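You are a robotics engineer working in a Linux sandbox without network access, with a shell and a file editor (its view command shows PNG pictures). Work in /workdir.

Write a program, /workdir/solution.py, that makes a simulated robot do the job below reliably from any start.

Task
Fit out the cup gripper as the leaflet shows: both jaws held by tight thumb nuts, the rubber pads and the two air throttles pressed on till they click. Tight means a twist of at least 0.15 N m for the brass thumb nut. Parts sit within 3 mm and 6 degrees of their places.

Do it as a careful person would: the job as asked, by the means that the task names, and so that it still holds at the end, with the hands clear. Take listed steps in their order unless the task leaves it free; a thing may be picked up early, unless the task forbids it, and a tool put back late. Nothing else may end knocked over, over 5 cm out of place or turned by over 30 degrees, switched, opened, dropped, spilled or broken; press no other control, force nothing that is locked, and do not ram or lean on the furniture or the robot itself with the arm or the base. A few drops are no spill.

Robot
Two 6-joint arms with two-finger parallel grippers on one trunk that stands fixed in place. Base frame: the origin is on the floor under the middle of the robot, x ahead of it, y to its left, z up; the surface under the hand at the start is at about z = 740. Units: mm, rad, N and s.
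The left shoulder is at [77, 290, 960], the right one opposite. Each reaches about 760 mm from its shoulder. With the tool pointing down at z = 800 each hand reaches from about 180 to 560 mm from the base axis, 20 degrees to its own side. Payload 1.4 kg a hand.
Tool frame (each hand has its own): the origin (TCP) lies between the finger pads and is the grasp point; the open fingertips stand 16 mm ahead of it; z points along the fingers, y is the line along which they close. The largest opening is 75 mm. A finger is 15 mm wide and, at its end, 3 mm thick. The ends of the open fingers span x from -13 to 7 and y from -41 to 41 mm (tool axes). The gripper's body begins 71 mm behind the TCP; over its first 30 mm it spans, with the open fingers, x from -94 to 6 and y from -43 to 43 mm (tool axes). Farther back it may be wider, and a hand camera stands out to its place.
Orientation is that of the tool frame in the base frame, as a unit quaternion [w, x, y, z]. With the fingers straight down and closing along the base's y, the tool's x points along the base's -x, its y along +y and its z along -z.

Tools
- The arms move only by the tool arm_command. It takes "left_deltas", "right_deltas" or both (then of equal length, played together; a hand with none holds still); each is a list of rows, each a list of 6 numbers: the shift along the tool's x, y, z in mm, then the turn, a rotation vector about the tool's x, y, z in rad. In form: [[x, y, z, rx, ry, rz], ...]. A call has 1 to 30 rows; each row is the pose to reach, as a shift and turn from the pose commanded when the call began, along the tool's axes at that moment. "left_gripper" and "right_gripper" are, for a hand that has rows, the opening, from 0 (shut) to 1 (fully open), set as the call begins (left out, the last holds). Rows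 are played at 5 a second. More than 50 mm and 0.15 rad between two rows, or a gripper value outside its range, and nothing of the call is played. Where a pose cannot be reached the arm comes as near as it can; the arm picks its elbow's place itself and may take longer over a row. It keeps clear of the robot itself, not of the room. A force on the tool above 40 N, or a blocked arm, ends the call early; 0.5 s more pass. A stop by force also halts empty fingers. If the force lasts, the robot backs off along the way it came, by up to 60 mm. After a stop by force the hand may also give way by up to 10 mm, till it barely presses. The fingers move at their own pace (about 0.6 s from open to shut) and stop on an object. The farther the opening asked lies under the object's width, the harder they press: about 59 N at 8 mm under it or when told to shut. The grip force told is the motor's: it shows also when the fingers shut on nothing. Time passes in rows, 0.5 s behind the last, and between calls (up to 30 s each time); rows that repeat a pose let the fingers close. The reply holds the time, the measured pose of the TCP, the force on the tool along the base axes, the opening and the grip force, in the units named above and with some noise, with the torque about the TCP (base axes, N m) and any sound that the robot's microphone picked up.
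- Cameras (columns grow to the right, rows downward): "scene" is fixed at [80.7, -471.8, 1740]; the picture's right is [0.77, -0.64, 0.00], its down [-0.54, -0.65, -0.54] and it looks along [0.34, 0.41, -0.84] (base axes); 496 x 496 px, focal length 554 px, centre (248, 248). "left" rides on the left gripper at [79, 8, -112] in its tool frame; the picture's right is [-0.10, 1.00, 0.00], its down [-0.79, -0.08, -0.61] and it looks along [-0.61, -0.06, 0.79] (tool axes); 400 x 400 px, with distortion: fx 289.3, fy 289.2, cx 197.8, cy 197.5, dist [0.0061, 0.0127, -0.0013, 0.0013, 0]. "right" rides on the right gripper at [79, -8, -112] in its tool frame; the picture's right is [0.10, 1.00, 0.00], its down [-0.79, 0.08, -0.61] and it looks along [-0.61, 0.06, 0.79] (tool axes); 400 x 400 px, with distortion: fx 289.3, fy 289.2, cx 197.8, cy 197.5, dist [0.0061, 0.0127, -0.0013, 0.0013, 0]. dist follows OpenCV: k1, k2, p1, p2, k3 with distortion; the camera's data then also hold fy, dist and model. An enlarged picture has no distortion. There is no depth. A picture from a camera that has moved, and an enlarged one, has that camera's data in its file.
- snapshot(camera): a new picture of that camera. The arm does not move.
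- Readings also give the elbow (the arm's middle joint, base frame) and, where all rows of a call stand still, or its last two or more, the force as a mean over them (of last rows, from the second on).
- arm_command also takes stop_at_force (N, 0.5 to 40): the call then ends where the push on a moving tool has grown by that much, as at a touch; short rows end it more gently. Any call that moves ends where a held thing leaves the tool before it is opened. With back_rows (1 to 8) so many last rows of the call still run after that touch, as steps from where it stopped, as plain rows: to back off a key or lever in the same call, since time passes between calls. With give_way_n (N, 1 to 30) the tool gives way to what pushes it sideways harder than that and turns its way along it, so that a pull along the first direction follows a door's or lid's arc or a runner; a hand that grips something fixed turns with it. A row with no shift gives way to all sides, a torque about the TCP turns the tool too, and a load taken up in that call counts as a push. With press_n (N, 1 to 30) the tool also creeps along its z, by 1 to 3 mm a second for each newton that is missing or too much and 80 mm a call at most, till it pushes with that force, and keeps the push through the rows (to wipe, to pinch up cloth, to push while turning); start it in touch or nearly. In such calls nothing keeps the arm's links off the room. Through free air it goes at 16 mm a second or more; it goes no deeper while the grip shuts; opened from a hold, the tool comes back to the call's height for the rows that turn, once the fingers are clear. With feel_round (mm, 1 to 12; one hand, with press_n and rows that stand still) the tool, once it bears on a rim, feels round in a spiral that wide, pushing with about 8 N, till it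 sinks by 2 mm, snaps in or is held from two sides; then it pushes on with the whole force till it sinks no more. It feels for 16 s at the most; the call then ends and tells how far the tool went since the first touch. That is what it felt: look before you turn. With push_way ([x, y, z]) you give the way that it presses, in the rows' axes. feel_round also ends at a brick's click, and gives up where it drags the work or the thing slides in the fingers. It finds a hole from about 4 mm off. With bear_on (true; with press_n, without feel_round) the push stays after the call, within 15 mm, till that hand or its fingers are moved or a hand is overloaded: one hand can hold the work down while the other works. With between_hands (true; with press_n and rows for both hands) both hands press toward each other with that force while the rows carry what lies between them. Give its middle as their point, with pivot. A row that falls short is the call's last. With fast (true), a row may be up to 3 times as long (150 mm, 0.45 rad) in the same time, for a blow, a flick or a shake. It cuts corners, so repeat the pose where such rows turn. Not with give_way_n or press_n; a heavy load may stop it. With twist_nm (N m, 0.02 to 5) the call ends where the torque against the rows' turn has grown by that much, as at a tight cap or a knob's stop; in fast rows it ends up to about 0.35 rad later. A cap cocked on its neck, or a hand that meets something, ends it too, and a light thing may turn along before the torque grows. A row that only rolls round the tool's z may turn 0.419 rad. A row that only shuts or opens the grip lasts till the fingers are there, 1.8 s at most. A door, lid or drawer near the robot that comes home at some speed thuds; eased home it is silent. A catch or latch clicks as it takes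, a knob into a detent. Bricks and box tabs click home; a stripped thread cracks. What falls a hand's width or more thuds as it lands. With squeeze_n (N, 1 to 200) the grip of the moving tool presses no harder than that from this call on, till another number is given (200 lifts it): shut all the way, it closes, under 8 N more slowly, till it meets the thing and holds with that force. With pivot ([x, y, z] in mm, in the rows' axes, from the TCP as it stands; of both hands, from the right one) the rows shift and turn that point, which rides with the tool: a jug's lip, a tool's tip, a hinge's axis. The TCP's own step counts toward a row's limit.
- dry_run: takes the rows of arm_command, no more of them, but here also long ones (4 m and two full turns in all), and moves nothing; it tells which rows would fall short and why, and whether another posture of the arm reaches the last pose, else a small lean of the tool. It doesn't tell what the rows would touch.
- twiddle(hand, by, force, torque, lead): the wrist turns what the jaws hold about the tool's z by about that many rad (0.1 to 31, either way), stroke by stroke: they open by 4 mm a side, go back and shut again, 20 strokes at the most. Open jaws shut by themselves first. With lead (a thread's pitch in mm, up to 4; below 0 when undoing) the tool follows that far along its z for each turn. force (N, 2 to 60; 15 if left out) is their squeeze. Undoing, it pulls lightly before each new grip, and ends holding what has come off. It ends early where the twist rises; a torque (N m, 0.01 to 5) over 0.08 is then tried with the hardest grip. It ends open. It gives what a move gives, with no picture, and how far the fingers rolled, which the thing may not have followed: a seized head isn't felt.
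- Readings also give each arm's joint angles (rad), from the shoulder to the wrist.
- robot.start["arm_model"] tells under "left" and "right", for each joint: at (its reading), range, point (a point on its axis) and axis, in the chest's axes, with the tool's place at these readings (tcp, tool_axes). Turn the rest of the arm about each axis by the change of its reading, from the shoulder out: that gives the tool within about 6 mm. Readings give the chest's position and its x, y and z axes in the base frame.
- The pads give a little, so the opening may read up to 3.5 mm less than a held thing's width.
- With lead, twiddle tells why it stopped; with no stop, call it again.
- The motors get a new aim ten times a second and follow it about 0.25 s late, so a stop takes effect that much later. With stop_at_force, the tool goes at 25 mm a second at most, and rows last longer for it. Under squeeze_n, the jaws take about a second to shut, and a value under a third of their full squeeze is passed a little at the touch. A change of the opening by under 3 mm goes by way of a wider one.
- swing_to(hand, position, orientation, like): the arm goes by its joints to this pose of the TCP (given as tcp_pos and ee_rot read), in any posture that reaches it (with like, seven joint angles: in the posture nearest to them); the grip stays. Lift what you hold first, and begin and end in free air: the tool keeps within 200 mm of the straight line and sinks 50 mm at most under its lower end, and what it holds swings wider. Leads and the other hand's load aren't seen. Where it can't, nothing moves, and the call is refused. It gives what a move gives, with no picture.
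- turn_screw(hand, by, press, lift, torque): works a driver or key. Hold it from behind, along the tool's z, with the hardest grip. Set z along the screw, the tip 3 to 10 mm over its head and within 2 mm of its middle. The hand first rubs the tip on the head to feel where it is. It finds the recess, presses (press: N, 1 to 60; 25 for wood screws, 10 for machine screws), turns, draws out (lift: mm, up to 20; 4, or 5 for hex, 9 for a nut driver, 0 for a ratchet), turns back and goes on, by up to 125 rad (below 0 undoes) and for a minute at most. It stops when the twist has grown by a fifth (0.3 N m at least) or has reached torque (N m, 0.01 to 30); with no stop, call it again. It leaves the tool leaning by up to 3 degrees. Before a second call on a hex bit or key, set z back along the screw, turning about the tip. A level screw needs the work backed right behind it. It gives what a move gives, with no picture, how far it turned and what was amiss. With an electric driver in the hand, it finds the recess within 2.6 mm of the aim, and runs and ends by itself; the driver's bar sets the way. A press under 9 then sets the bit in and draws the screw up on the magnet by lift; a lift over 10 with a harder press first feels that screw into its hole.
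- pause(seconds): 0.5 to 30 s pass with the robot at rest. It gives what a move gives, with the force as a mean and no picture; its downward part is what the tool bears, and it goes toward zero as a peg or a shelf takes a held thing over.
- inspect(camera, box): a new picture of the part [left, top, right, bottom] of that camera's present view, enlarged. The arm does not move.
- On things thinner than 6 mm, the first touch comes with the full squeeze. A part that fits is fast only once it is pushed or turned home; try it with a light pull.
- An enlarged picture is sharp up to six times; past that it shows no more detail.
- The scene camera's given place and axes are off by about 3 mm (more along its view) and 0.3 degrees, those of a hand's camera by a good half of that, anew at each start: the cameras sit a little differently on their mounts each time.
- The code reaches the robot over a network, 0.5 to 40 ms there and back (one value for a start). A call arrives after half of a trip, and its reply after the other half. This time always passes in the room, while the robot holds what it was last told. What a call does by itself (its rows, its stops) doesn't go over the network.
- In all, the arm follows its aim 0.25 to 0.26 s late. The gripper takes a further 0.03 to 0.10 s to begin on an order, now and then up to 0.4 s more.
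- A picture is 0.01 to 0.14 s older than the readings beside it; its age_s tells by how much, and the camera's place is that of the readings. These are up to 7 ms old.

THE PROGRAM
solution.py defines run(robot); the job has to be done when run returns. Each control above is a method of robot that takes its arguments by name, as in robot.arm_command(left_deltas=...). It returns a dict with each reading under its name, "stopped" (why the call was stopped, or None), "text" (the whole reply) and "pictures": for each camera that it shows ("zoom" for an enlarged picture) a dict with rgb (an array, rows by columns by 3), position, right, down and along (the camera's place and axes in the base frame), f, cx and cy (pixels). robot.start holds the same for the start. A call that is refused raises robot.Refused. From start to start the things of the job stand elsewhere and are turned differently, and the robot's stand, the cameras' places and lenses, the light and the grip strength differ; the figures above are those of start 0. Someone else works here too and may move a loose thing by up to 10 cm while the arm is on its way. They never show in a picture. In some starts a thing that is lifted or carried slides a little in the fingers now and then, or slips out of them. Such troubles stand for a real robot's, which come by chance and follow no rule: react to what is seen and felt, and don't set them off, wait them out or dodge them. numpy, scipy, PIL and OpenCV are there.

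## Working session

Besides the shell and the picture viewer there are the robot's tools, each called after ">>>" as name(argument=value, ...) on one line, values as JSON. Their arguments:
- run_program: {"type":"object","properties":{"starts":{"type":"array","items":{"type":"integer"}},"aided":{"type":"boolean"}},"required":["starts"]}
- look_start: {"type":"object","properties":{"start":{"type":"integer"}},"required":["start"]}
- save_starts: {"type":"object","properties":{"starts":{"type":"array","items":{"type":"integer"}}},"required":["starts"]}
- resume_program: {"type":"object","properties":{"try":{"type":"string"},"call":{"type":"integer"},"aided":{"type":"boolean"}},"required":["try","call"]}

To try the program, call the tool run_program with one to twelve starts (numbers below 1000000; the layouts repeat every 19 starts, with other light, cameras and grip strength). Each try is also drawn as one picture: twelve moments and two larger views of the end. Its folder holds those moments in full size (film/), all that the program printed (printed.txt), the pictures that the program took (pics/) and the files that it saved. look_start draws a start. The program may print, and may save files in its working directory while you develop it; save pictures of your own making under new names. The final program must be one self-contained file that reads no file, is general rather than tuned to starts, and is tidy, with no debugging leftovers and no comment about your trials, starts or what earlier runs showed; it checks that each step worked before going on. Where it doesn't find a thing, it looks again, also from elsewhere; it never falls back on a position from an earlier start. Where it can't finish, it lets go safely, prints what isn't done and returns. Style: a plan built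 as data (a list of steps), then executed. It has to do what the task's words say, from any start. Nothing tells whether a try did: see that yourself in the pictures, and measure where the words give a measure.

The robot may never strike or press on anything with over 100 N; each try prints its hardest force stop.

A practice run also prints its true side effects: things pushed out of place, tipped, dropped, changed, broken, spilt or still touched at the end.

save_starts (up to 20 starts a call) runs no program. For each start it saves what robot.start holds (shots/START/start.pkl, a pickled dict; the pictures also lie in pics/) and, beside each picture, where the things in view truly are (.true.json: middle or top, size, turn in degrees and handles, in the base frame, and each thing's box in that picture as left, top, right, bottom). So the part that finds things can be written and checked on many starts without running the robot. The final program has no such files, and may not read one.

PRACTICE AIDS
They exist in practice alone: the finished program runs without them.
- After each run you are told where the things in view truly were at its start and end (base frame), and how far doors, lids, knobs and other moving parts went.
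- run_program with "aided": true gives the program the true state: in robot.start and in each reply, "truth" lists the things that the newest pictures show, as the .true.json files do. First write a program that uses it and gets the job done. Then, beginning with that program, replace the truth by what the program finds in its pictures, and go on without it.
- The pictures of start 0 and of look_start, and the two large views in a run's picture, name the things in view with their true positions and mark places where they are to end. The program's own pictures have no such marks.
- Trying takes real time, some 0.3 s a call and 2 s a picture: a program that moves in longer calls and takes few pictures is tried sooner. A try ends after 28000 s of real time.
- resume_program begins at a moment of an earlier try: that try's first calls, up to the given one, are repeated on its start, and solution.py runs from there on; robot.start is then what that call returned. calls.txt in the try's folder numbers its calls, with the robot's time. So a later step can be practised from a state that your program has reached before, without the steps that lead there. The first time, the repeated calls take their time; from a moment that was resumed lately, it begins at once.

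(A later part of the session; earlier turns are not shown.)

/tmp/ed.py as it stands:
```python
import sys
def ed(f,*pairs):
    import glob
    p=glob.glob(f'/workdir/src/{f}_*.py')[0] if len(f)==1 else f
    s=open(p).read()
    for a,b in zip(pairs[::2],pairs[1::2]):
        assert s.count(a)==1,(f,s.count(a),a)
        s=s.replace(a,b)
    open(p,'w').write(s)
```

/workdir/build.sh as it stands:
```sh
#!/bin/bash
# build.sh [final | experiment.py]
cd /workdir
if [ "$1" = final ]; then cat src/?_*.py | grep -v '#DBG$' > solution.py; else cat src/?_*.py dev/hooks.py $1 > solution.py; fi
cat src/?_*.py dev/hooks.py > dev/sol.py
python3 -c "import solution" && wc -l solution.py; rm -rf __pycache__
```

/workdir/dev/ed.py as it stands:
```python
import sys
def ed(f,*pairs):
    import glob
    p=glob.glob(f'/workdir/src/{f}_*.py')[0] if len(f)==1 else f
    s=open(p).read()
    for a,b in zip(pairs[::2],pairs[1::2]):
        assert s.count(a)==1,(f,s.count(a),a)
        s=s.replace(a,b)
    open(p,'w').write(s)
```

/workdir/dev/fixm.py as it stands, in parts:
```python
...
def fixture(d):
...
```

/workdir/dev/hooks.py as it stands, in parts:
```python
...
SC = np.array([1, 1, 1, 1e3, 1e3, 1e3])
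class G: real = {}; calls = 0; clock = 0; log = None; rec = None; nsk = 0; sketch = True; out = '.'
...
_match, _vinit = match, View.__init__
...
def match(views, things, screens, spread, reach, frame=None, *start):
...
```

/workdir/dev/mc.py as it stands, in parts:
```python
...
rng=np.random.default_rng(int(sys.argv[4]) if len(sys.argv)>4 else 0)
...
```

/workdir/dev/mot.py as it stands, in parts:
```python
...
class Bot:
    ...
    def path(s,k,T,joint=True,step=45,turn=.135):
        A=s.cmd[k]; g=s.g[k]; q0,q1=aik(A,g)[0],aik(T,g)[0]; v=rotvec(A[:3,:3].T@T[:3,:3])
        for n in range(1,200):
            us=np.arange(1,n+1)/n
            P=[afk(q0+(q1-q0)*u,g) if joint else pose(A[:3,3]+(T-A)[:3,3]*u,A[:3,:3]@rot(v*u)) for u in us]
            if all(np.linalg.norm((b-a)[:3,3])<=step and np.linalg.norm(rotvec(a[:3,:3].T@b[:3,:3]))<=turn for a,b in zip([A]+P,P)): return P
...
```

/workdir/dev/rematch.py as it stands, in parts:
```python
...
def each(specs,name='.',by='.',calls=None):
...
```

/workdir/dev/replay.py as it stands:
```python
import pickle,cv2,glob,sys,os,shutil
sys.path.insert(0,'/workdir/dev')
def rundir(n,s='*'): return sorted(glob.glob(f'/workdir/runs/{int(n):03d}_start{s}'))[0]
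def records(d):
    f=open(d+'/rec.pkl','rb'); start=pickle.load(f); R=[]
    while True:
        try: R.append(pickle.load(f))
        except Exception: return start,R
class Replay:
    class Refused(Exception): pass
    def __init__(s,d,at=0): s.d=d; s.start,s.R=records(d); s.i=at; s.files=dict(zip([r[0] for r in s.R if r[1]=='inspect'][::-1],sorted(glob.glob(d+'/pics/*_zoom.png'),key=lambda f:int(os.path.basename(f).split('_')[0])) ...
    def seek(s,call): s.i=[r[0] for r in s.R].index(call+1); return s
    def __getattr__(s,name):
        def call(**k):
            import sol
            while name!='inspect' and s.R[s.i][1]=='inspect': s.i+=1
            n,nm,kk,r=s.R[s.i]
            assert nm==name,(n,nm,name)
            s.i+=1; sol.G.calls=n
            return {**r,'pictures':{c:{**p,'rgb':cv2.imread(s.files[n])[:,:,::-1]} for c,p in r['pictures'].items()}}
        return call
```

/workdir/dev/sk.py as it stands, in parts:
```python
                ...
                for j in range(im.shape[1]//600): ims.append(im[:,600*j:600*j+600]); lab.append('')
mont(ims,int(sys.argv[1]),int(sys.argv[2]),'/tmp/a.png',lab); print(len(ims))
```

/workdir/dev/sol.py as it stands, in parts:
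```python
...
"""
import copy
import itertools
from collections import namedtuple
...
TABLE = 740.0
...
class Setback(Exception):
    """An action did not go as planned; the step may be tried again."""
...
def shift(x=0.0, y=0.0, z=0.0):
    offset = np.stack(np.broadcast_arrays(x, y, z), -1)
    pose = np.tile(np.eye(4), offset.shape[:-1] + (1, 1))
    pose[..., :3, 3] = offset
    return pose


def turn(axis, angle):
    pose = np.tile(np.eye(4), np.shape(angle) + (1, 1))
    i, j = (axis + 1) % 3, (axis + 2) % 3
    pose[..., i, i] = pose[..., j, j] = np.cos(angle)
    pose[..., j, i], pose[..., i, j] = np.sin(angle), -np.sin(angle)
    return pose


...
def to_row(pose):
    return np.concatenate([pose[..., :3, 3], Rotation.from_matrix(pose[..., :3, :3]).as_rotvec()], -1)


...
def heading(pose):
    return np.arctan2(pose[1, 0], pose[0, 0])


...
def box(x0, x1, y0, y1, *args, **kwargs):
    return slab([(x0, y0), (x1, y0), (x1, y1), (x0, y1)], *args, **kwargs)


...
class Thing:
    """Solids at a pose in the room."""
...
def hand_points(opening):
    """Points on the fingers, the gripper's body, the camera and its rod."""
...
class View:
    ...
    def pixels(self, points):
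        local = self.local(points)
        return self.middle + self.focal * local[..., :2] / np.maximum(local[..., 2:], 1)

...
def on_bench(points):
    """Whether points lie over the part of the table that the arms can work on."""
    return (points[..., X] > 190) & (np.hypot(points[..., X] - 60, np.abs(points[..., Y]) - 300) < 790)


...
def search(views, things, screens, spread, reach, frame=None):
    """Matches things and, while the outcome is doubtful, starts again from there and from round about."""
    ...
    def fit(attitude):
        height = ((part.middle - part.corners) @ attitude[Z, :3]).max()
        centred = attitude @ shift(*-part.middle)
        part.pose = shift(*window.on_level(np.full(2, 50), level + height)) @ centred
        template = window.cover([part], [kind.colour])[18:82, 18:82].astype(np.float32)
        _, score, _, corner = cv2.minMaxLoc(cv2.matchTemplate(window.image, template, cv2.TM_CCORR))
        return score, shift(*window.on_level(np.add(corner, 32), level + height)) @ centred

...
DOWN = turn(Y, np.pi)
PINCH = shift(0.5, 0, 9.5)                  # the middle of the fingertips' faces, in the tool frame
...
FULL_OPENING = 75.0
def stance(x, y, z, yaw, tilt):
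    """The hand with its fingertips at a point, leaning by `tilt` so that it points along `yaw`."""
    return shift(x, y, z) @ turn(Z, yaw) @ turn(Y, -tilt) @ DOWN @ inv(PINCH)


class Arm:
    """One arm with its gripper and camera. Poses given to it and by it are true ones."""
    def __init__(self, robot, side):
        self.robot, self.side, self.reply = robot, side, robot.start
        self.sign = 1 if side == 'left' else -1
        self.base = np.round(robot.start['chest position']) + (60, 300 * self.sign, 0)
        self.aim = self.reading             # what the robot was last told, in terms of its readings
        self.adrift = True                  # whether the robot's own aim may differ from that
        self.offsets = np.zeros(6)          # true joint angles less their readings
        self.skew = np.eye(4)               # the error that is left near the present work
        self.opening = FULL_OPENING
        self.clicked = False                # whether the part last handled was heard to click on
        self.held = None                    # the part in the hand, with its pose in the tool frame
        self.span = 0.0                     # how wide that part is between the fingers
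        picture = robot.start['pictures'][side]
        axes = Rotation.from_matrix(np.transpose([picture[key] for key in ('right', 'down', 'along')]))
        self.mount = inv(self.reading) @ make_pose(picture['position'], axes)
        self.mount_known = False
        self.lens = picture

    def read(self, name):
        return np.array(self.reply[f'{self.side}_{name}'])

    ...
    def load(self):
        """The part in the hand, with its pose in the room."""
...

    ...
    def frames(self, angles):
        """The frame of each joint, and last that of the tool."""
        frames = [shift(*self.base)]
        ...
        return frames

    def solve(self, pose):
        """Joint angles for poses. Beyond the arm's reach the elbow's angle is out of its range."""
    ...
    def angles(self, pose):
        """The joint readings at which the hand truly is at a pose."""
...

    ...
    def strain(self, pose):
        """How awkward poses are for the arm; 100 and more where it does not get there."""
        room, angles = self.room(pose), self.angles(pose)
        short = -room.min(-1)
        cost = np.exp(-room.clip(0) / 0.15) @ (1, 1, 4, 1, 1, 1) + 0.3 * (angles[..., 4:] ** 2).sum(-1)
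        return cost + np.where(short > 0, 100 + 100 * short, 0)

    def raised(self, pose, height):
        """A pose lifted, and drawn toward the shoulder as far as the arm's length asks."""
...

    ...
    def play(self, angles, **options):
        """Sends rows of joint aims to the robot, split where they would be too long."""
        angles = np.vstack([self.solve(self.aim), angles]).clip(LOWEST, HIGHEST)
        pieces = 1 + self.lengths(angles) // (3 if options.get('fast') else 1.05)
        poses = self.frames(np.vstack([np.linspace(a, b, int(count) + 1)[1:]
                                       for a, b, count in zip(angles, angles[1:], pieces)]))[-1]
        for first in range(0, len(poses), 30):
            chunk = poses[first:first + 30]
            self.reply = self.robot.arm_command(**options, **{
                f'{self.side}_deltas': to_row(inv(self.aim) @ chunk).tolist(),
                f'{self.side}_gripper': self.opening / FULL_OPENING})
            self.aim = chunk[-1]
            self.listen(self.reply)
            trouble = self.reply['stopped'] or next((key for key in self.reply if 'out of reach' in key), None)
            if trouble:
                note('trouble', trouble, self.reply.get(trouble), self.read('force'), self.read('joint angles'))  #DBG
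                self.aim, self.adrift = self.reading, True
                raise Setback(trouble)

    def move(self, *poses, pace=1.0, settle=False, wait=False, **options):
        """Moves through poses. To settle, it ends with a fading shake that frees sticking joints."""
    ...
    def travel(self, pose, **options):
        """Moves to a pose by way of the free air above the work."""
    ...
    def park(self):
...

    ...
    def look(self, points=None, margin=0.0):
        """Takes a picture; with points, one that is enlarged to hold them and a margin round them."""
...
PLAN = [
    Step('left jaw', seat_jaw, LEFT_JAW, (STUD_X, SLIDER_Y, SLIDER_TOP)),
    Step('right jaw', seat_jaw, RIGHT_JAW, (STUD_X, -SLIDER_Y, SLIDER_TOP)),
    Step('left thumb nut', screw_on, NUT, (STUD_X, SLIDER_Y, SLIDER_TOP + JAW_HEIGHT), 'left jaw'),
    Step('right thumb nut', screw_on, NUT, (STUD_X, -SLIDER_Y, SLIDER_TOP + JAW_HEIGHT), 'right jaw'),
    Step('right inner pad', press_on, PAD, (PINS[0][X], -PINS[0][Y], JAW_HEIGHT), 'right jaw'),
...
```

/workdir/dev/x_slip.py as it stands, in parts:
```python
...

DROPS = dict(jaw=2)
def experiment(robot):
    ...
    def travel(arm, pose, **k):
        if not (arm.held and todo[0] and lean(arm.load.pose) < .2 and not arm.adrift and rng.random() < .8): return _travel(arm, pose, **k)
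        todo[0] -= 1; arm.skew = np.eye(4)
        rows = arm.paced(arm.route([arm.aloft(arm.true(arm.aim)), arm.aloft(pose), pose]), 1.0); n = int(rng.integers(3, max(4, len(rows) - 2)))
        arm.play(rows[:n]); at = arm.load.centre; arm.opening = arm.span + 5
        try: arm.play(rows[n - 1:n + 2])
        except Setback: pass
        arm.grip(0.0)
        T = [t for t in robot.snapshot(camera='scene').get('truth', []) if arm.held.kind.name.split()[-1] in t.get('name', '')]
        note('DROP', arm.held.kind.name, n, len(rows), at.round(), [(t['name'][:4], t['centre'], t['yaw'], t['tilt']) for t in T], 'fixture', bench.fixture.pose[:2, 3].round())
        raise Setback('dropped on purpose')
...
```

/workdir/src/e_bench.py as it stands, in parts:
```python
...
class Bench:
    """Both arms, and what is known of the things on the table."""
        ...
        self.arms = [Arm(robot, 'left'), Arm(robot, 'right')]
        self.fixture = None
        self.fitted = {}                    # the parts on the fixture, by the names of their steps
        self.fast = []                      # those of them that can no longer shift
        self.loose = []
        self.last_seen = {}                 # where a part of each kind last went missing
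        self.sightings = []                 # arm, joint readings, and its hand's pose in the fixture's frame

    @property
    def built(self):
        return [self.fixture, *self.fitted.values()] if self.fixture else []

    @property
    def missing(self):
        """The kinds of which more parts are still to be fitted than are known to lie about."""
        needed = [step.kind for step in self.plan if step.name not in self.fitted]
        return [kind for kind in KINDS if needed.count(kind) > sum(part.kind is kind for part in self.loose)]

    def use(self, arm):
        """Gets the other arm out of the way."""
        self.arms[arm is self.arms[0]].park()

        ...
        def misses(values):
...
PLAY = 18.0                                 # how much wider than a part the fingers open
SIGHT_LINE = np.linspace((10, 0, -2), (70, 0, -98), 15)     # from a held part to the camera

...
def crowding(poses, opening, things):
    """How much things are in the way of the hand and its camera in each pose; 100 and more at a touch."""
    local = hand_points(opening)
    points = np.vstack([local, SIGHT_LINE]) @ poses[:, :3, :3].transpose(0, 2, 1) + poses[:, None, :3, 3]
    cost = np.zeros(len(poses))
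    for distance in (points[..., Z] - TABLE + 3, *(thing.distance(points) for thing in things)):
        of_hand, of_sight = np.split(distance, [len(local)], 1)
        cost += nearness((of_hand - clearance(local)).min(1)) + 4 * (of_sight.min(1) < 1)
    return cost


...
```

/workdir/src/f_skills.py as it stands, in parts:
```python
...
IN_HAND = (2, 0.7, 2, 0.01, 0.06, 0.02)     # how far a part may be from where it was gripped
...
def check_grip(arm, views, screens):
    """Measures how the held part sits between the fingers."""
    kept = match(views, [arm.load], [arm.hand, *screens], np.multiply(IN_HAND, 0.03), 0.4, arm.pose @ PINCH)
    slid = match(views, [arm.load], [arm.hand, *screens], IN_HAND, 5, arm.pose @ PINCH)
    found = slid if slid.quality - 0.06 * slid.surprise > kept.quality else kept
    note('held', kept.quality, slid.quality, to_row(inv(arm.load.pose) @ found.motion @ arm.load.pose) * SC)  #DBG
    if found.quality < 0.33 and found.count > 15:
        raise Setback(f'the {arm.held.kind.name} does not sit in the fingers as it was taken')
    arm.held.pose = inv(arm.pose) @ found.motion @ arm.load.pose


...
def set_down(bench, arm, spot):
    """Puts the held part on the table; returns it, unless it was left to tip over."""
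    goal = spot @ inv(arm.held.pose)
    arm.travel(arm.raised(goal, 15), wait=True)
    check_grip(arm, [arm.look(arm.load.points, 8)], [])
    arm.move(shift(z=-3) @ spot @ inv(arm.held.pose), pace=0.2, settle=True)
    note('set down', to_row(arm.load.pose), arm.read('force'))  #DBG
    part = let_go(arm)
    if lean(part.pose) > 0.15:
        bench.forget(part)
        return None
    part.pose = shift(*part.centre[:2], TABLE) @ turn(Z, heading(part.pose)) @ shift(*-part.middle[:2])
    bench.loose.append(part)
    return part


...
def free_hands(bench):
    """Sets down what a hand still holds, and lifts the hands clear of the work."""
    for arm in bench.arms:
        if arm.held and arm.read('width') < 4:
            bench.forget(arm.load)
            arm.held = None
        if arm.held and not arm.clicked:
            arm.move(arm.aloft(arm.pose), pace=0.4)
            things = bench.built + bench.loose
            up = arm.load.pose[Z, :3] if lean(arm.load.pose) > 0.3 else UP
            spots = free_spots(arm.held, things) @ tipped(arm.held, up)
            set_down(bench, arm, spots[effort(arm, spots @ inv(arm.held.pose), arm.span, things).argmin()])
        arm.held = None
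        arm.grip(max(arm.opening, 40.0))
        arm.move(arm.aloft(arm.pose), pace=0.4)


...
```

```bash
cd /workdir/dev && cat > /tmp/e6.py <<'EOF'
import sys; sys.path.insert(0,'/workdir/dev')
from ed import ed
ed('c', '''    evidence[patch.pixels[:, Y], patch.pixels[:, X]] = 1
''', '''    evidence[patch.pixels[:, Y], patch.pixels[:, X]] = 4 if kind.round else 1
''',
'''    return [Thing(kind.solids, pose, kind) for score, pose in fits if score > 0.6 * max(fit[0] for fit in fits)]
''', '''    top = max(score for score, _ in fits)
    return [Thing(kind.solids, pose, kind) for score, pose in fits if kind.round or score >= top - 0.4 * abs(top)]
''')
ed('e', '''        first = np.r_[np.zeros(12), self.fixture.pose[:2, 3], heading(self.fixture.pose)]
        misses(least_squares(misses, first, loss='soft_l1', f_scale=2, x_scale='jac').x)
''', '''        before = self.fixture.pose
        first = np.r_[np.zeros(12), before[:2, 3], heading(before)]
        misses(least_squares(misses, first, loss='soft_l1', f_scale=2, x_scale='jac').x)
        for part in self.loose:
            part.pose = self.fixture.pose @ inv(before) @ part.pose
''',
'''        if part is None:
            return None
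        gap =''', '''        if part is None or not on_bench(part.centre):
            return None
        gap =''')
EOF
python3 /tmp/e6.py; cd ..; cat > dev/x_body.py <<'EOF'


def experiment(robot):
    bench = Bench(robot, PLAN); rng = np.random.default_rng(int(abs(robot.start['left_force'][0] * 1000 + robot.start['right_force'][1] * 77700))); out = []
    for arm in bench.arms: arm.park()
    for arm in bench.arms:
        arm.travel(stance(380, 60 * arm.sign, TABLE + 150, -.6 * arm.sign, .2), wait=True); n = 0
        while n < 350:
            x, y, z = rng.uniform(190, 400), rng.uniform(-300, 220) * arm.sign, TABLE + rng.choice([10, 10, 60, 150])
            pose = shift(x, y, z) @ turn(Z, rng.uniform(-np.pi, np.pi)) @ turn(Y, -rng.uniform(-.6, 1)) @ turn(X, rng.normal() * .3) @ DOWN @ inv(PINCH)
            if arm.strain(pose) >= 100: continue
            n += 1; rows = arm.frames(np.linspace(arm.solve(arm.aim), arm.angles(pose), 7)[1:])[-1]
            try: r = robot.dry_run(**{arm.side + '_deltas': to_row(inv(arm.aim) @ rows).tolist()})['text']
            except robot.Refused as e: r = 'REFUSED ' + str(e)
            out.append((arm.sign, arm.angles(pose), r))
        arm.park()
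    pickle.dump(out, open('body.pkl', 'wb'))
EOF
./build.sh dev/x_body.py; python3 dev/scans.py '024_*' thr & python3 dev/scans.py '022_*' thr > /tmp/o1.txt; wait; cat /tmp/o1.txt
```

```text
1723 solution.py
[(('blue throttle', 'ok'), 9), (('red throttle', 'ok'), 12)]
022_start31 42 red throttle nopatch 511 [] []
[(('blue throttle', 'ok'), 14), (('red throttle', 'nopatch'), 1), (('red throttle', 'ok'), 18)]
```

>>> run_program(starts=[14], aided=true)

```text
start 14: the program ran to its end; ended at 46 s after 710 calls; force stops 0; side effects: none; picture: runs/025_start14/film.png
truly, at the start (base frame, mm): left gripper jaw middle [519.0, -156.0, 755.0], turned 14.0 degrees; right gripper jaw middle [413.0, 97.0, 755.0], turned 37.0 degrees; brass thumb nut middle [519.0, -304.0, 747.0], turned 107.0 degrees; brass thumb nut middle [435.0, -411.0, 747.0], turned -84.0 degrees; rubber grip pad middle [408.0, 233.0, 752.0], turned 84.0 degrees; rubber grip pad middle [585.0, 289.0, 752.0], turned 60.0 degrees; rubber grip pad middle [583.0, 337.0, 752.0], turned -6.0 degrees; rubber grip pad middle [676.0, 259.0, 752.0], turned 109.0 degrees; blue air throttle middle [646.0, -335.0, 757.0], turned -117.0 degrees; red air throttle middle [532.0, -262.0, 757.0], turned -31.0 degrees
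truly, at the end (base frame, mm): left gripper jaw middle [519.0, -156.0, 755.0], turned 14.0 degrees; right gripper jaw middle [413.0, 97.0, 755.0], turned 37.0 degrees; brass thumb nut middle [519.0, -304.0, 747.0], turned 107.0 degrees; brass thumb nut middle [435.0, -411.0, 747.0], turned -84.0 degrees; rubber grip pad middle [408.0, 233.0, 752.0], turned 84.0 degrees; rubber grip pad middle [585.0, 289.0, 752.0], turned 60.0 degrees; rubber grip pad middle [583.0, 337.0, 752.0], turned -6.0 degrees; rubber grip pad middle [676.0, 259.0, 752.0], turned 109.0 degrees; blue air throttle middle [646.0, -335.0, 757.0], turned -117.0 degrees; red air throttle middle [532.0, -262.0, 757.0], turned -31.0 degrees
```

```bash
cd /workdir; cat > /tmp/q.py <<'EOF'
import sys,glob; sys.path.insert(0,'/workdir/dev')
from sol import *
from collections import Counter
D=pickle.load(open('/workdir/runs/025_start14/body.pkl','rb'))
for t,n in Counter(re.sub(r'-?[0-9.]+','#',r)[:260] for _,_,r in D).most_common(6): print(n,t)
EOF
python3 /tmp/q.py
```

```text
572 every row is in reach
33 right hand would fall short: row # (row #: the arm would meet the robot's body; short by # mm and # rad; no clear posture reaches the last pose from here; it does with the tool turned by [#, #, #] rad about the base axes)
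29 left hand would fall short: row # (row #: the arm would meet the robot's body; short by # mm and # rad; no clear posture reaches the last pose from here; it does with the tool turned by [#, #, #] rad about the base axes)
14 left hand would fall short: row #, # (row #: the arm would meet the robot's body; short by # mm and # rad; no clear posture reaches the last pose from here)
11 right hand would fall short: row #, # (row #: the arm would meet the robot's body; short by # mm and # rad; no clear posture reaches the last pose from here)
9 left hand would fall short: row #, # (row #: the arm would meet the robot's body; short by # mm and # rad; no clear posture reaches the last pose from here; it does with the tool turned by [#, #, #] rad about the base axes)
```

```bash
cd /workdir; cat > /tmp/q.py <<'EOF'
import sys,glob; sys.path.insert(0,'/workdir/dev')
from sol import *
D=pickle.load(open('/workdir/runs/025_start14/body.pkl','rb'))
class R: start=pickle.load(open('/workdir/shots/14/start.pkl','rb'))
A={1:Arm(R,'left'),-1:Arm(R,'right')}
bad=np.array(["body" in r for _,_,r in D]); print(bad.sum(), sum('every' not in r and 'body' not in r for _,_,r in D))
P=[]
for s,q,r in D:
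    F=A[s].frames(q); P.append([f[:3,3]*(1,s,1) for f in (F[2],F[3],F[4],F[6],F[6]@shift(87,0,-123))])
P=np.array(P); Q=np.array([q*(s,1,1,1,s,s) for s,q,_ in D])
im=np.full((800,1600,3),255,np.uint8)
def plot(k,x,y,name):
    ox,oy=k%4*400,k//4*400
    for a,b,c in zip((x-x.min())/np.ptp(x),(y-y.min())/np.ptp(y),bad): cv2.circle(im,(int(ox+20+360*a),int(oy+380-340*b)),2,(0,0,255) if c else (0,150,0),-1)
    cv2.putText(im,f'{name} x {x.min():.2f}..{x.max():.2f} y {y.min():.2f}..{y.max():.2f}',(ox+4,oy+20),0,.45,(0,0,0))
for k,n in enumerate(['elbow','wrist','w2','tcp','cam']): plot(k,P[:,k,0],P[:,k,1],n)
plot(5,Q[:,0],Q[:,1],'q0q1'); plot(6,P[:,1,0],P[:,1,2],'wrist xz'); plot(7,P[:,2,0],P[:,4,0],'w2x camx')
cv2.imwrite('/tmp/a.png',im)
EOF
python3 /tmp/q.py
```

```text
128 0
```

View /tmp/a.png

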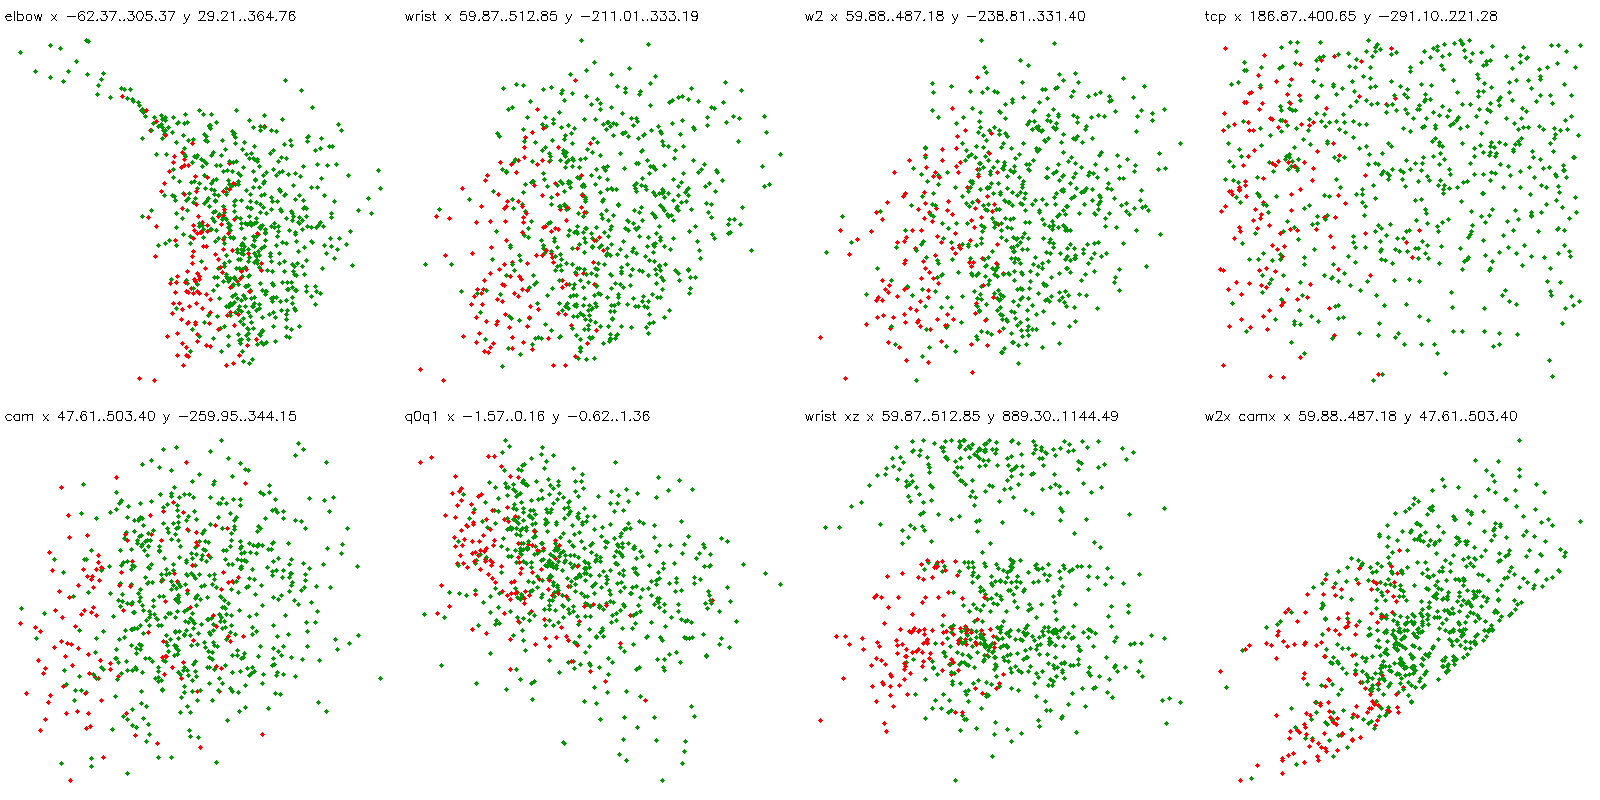

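```bash
cd /workdir; cat >> /tmp/q.py <<'EOF'
H=np.array([A[s].frames(q)[-1] for s,q,_ in D]); low=(H@PINCH)[:,2,3]<820
for name,pts in dict(hand=hand_points(40),few=np.array([(-94,45,-80),(-94,-45,-80),(100,0,-125),(-44,0,-166)]),few2=np.array([(-94,62,-80),(-94,-62,-80),(9,62,-80),(9,-62,-80),(100,0,-125)])).items():
    x=(pts@H[:,:3,:3].transpose(0,2,1)+H[:,None,:3,3])[...,0].min(1)
    print(name,np.sort(x[bad])[-12:].round(),np.sort(x[~bad&low])[:12].round())
for name,c in dict(body=(-44,0,-90),w=(-44,0,-166),cam=(87,0,-123)).items():
    x=(H@np.r_[c,1])[:,0]; print(name,np.sort(x[bad])[-8:].round(),np.sort(x[~bad&low])[:14].round())
for r in (20,40,60,80,100):
    x=np.minimum((H@np.r_[-44,0,-90,1])[:,0]-r,(H@np.r_[87,0,-123,1])[:,0]); print(r,np.sort(x[bad])[-12:].round(),np.sort(x[~bad&low])[:12].round(),(x[~bad&low]<x[bad].max()).sum())
EOF
python3 /tmp/q.py
```

```text
128 0
hand [161. 163. 163. 165. 165. 168. 169. 171. 173. 174. 175. 178.] [ 60.  82.  91.  98. 110. 111. 115. 118. 119. 133. 134. 138.]
few [172. 173. 174. 176. 177. 177. 178. 178. 182. 182. 183. 185.] [ 65.  96. 104. 111. 120. 123. 128. 132. 134. 139. 141. 149.]
few2 [159. 159. 160. 162. 162. 163. 163. 164. 167. 169. 170. 175.] [ 65.  96. 104. 111. 120. 123. 128. 132. 134. 137. 139. 141.]
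body [273. 275. 276. 277. 280. 285. 290. 306.] [213. 216. 218. 221. 222. 222. 223. 226. 227. 229. 230. 232. 233. 233.]
w [267. 269. 270. 270. 271. 271. 272. 278.] [180. 185. 195. 200. 200. 201. 201. 204. 206. 212. 216. 216. 220. 221.]
cam [311. 312. 314. 316. 325. 331. 333. 355.] [ 78. 107. 116. 123. 132. 134. 139. 143. 145. 151. 153. 161. 165. 172.]
20 [204. 205. 207. 210. 210. 212. 212. 214. 218. 218. 223. 227.] [ 78. 107. 116. 123. 132. 134. 139. 143. 145. 151. 153. 161.] 116
40 [186. 187. 188. 190. 190. 192. 192. 194. 198. 198. 203. 207.] [ 78. 107. 116. 123. 132. 134. 139. 143. 145. 151. 153. 161.] 87
60 [170. 172. 172. 172. 174. 176. 178. 178. 178. 178. 183. 187.] [ 78. 107. 116. 123. 132. 134. 139. 143. 145. 151. 153. 156.] 50
80 [154. 158. 158. 158. 162. 163. 163. 167. 170. 172. 176. 178.] [ 78. 107. 116. 123. 132. 134. 136. 138. 139. 141. 142. 143.] 60
100 [147. 147. 147. 151. 151. 153. 155. 162. 163. 165. 172. 176.] [ 78. 107. 116. 116. 118. 121. 122. 123. 123. 126. 127. 129.] 91
```

```bash
cd /workdir; cat > /tmp/q.py <<'EOF'
import sys,glob; sys.path.insert(0,'/workdir/dev')
from rematch import *
G.sketch=False; G.out='/tmp'
for d,m,V,T,S in each('24:1','jaw','check_grip',[100]):
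    if m['reach']<1: continue
    F=m['frame']; print('down in tool',-F[2,:3])
    for a in (-.2,-.1,0,.1,.2):
      for dz in (0,5):
        n=sol._match(V,T,S,np.multiply(IN_HAND,2),5,F,shift(z=-dz)@F@turn(Y,a)@inv(F)); print(a,dz,round(n.quality,2),(to_row(inv(F)@n.motion@F)*SC).round(1))
    n=search(V,T,S,IN_HAND,5,F); print(n[1:],(to_row(inv(F)@n.motion@F)*SC).round(1))
for d in sorted(glob.glob('/workdir/runs/02[0-4]*/matches.pkl')):
    for m in load(d[:-12]):
        if 'check_grip' in m['by'] and m['reach']>1:
            P=m['things'][0][1]; r=to_row(inv(P)@m['m'][0]@P)*SC
            if norm(r[:3])>3.3 or norm(r[3:])>70 or m['m'][1]<.42: print(d.split('/')[-2],m['views'][-1][0],m['things'][0][0],m['by'][-2],round(m['m'][1],2),r.round(1))
EOF
python3 /tmp/q.py | head -70; python3 dev/th.py 24 1 'right gripper jaw' 96 104
```

```text
down in tool [0.56 0.04 0.83]
-0.2 0 0.73 [   2.3   -0.1    5.1  -42.1 -137.3   25.3]
-0.2 5 0.73 [   2.3   -0.1    5.1  -42.1 -137.3   25.3]
-0.1 0 0.29 [  0.4  -0.3   4.2  -6.  -25.4  -5.1]
-0.1 5 0.73 [   2.3   -0.1    5.1  -42.1 -137.3   25.3]
0 0 0.29 [-1.5 -0.2  5.  -1.9  5.6  0.4]
0 5 0.3 [ -0.4  -0.3   4.8 -14.4 -14.1   1. ]
0.1 0 0.3 [ -0.5  -0.    1.7 -27.8  62.6  37. ]
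0.1 5 0.3 [ -1.7  -0.    3.9 -16.   47.7  24.8]
0.2 0 0.25 [ -4.2  -0.4  -0.5 -22.1 182.5  13.4]
0.2 5 0.24 [ -3.2  -0.2   3.   -4.4 132.3  10.5]
(np.float64(0.7699115044247787), 113, np.float64(3.4944404228483794)) [   2.4   -0.1    4.9  -34.9 -137.8   22. ]
020_start1 249 thumb nut pick 0.05 [ 0.2 -0.   0.3  1.  -4.6  0. ]
020_start3 282 thumb nut sight 0.71 [  3.7   0.8  -2.3   0.9 163.7  -0.6]
020_start3 285 thumb nut sight 0.81 [ -4.1  -0.1   1.1   2.2 -74.1   0.1]
020_start3 288 thumb nut sight 0.79 [ 4.2 -0.  -1.3 -7.4 67.7  2. ]
021_start10 402 blue throttle sight 0.29 [ 0.9  0.1 -0.6  0.1 16.7  0.1]
021_start11 272 blue throttle sight 0.38 [  0.   -0.3  -0.9   9.9 -23.    0.9]
021_start11 287 blue throttle sight 0.37 [-0.  -0.6 -0.6 21.8 70.9 -6.8]
021_start12 264 blue throttle pick 0.41 [ 0.1  0.5  0.6 13.5 -0.3 -0.1]
021_start12 341 blue throttle sight 0.4 [-0.1  0.  -0.   0.8 12.6 -0. ]
021_start13 295 blue throttle sight 0.35 [-0.5 -0.1  0.1 -0.6  1.9  0.1]
021_start13 310 blue throttle sight 0.35 [ 1.8 -0.4 -0.8 -1.8 -7.2 -0. ]
021_start13 325 blue throttle sight 0.38 [ 1.9 -0.2 -0.5 -1.1 -9.1 -0. ]
021_start5 295 blue throttle sight 0.3 [ 1.1 -0.2 -0.2 -5.4  7.2  0.1]
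021_start5 310 blue throttle sight 0.42 [ 3.  -0.1 -2.   2.  -3.7  0.2]
022_start26 592 blue throttle sight 0.0 [-0.  0.  0. -0. -0.  0.]
022_start38 477 rubber pad sight 0.69 [ -0.7   0.1   1.5  17.4 -93.6   6.8]
022_start38 480 rubber pad sight 0.72 [ -0.4   0.    1.1  24.6 -73.    7.4]
022_start42 163 thumb nut pick 0.65 [-4.1 -0.1  2.  -3.5 22.5  0.2]
023_start27 207 thumb nut pick 0.95 [ 4.1  0.6 -0.  -1.1 -3.5 -0. ]
023_start37 223 thumb nut pick 0.83 [-4.2 -0.2  1.8 -1.5  9.8  0. ]
024_start1 100 right jaw pick 0.29 [  3.7  -0.2  -0.4   6.8 -11.6  -5.7]
024_start14 106 left jaw set_down 0.89 [-3.3  0.6 -0.3  5.6  3.8 20.4]
024_start4 256 right jaw pick 0.25 [  0.1   1.5  -0.8  -4.  -37.2   3.2]
98 350 128 755 -176.0 35 142 30 ('tilt', 0) ('foot_top_z', [740.0, 770.0]) | 99 346 130 764 -175.0 35 142 30 ('tilt', 8) ('foot_top_z', [740.0, 789.0]) | 101 344 130 877 -175.0 35 142 30 ('tilt', 8) ('foot_top_z', [853.0, 902.0]) | 102 333 -25 878 -151.0 35 142 30 ('tilt', 8) ('foot_top_z', [854.0, 903.0]) | 103 340 -48 754 -160.0 35 142 30 ('tilt', 90) ('foot_top_z', [729.0, 780.0]) | 
```

```bash
cd /workdir/dev && cat > /tmp/e7.py <<'EOF'
import sys; sys.path.insert(0,'/workdir/dev')
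from ed import ed
ed('a', 'import copy\n', 'import contextlib\nimport copy\n')
ed('f', '''    kept = match(views, [arm.load], [arm.hand, *screens], np.multiply(IN_HAND, 0.03), 0.4, arm.pose @ PINCH)
    slid = match(views, [arm.load], [arm.hand, *screens], IN_HAND, 5, arm.pose @ PINCH)
''', '''    if arm.empty:
        raise Setback(f'the {arm.held.kind.name} has slipped out of the fingers')
    scene, pinch = (views, [arm.load], [arm.hand, *screens]), arm.pose @ PINCH
    kept = match(*scene, np.multiply(IN_HAND, 0.03), 0.4, pinch)
    slid = (search if kept.quality < 0.33 else match)(*scene, IN_HAND, 5, pinch)
''',
'''    arm.travel(arm.raised(goal, 15), wait=True)
    check_grip(arm, [arm.look(arm.load.points, 8)], [])
''', '''    arm.travel(arm.raised(goal, 20), wait=True)
    with contextlib.suppress(Setback):
        check_grip(arm, [arm.look(arm.load.points, 8)], [])
''',
"if arm.held and arm.read('width') < 4:", "if arm.held and arm.empty:")
ed('d', '''    @property
    def load(self):''', '''    @property
    def empty(self):
        return self.read('width') < 4

    @property
    def load(self):''',
'''        self.opening = FULL_OPENING
''', '''        self.snags = []                     # the joint angles at which it has been stopped
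        self.opening = FULL_OPENING
''',
'''        return cost + np.where(short > 0''', '''        cost += sum(10 * np.exp(-(norm(angles - snag, axis=-1) / 0.3) ** 2) for snag in self.snags)
        return cost + np.where(short > 0''',
'''                self.aim, self.adrift = self.reading, True
''', '''                self.aim, self.adrift = self.reading, True
                if 'left the tool' not in trouble:
                    self.snags.append(self.solve(self.aim))
''')
ed('e', '''SIGHT_LINE =''', '''STAND = Thing([box(-200, 180, -290, 290, 0, 960)], np.eye(4))   # the robot keeps its hands out of this
SIGHT_LINE =''', 'for thing in things)):\n        of_hand', 'for thing in (STAND, *things))):\n        of_hand')
ed('/workdir/dev/x_slip.py', 'and not arm.adrift and rng.random() < .8)', 'and not arm.adrift and rng.random() < .85)', 'dict(jaw=2)', 'dict(jaw=1, nut=1, pad=2, throttle=1)')
EOF
python3 /tmp/e7.py; cd ..; ./build.sh dev/x_slip.py; python3 dev/fake.py 5 | tail -1 & python3 dev/mc.py jaw side 12; wait
```

```text
1752 solution.py
15 right jaw [572. 147.] rel[ 10. 130.] yaw -0.7 l10 w16 x-118 t1.0/0.7 b-0.8/-0.0 L0.21 h27 | ok 1s
6 right jaw [675. 228.] rel[115. 210.] yaw 1.8 DEAD 1s
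4 right jaw [417. 259.] rel[-138.  139.] yaw 1.9 l11 w14 x-37 t0.3/1.0 b0.0/0.9 L0.52 h29 | ok 1s
13 left jaw [ 353. -123.] rel[-208. -148.] yaw 0.5 r11 w14 x-37 t0.1/1.1 b0.0/0.9 L0.53 h27 | ok 1s
5 right jaw [369.  62.] rel[-191.   47.] yaw -2.4 l10 w16 x-118 t1.0/0.7 b-0.8/-0.0 L0.21 h27 | ok 1s
13 right jaw [626. 194.] rel[ 65. 169.] yaw -0.1 l12 w16 x-118 t0.9/1.0 b0.8/0.0 L0.31 h33 | ok 1s
4 right jaw [525. 297.] rel[-30. 176.] yaw 0.4 l11 w14 x-90 t0.3/1.0 b0.0/0.9 L0.52 h31 | ok 1s
5 left jaw [421. -68.] rel[-139.  -83.] yaw 2.3 r11 w14 x-90 t0.1/1.1 b0.0/0.9 L0.53 h24 | ok 1s
0 left jaw [359. -33.] rel[-202.  -45.] yaw -1.2 l11 w14 x-90 t0.2/1.0 b-0.0/-0.9 L0.52 h28 | ok 1s
ok 332 calls 490 s 110 pictures
18 left jaw [469. -81.] rel[ -89. -101.] yaw 2.9 r11 w14 x-90 t0.1/1.1 b0.0/0.9 L0.53 h24 | ok 1s
11 right jaw [360. -12.] rel[-194.   22.] yaw 0.5 r10 w14 x-90 t0.2/1.0 b0.0/0.9 L0.52 h28 | ok 1s
13 left jaw [ 435. -113.] rel[-126. -138.] yaw 0.4 r11 w14 x-90 t0.4/1.1 b-0.0/-0.9 L0.53 h28 | ok 1s
```

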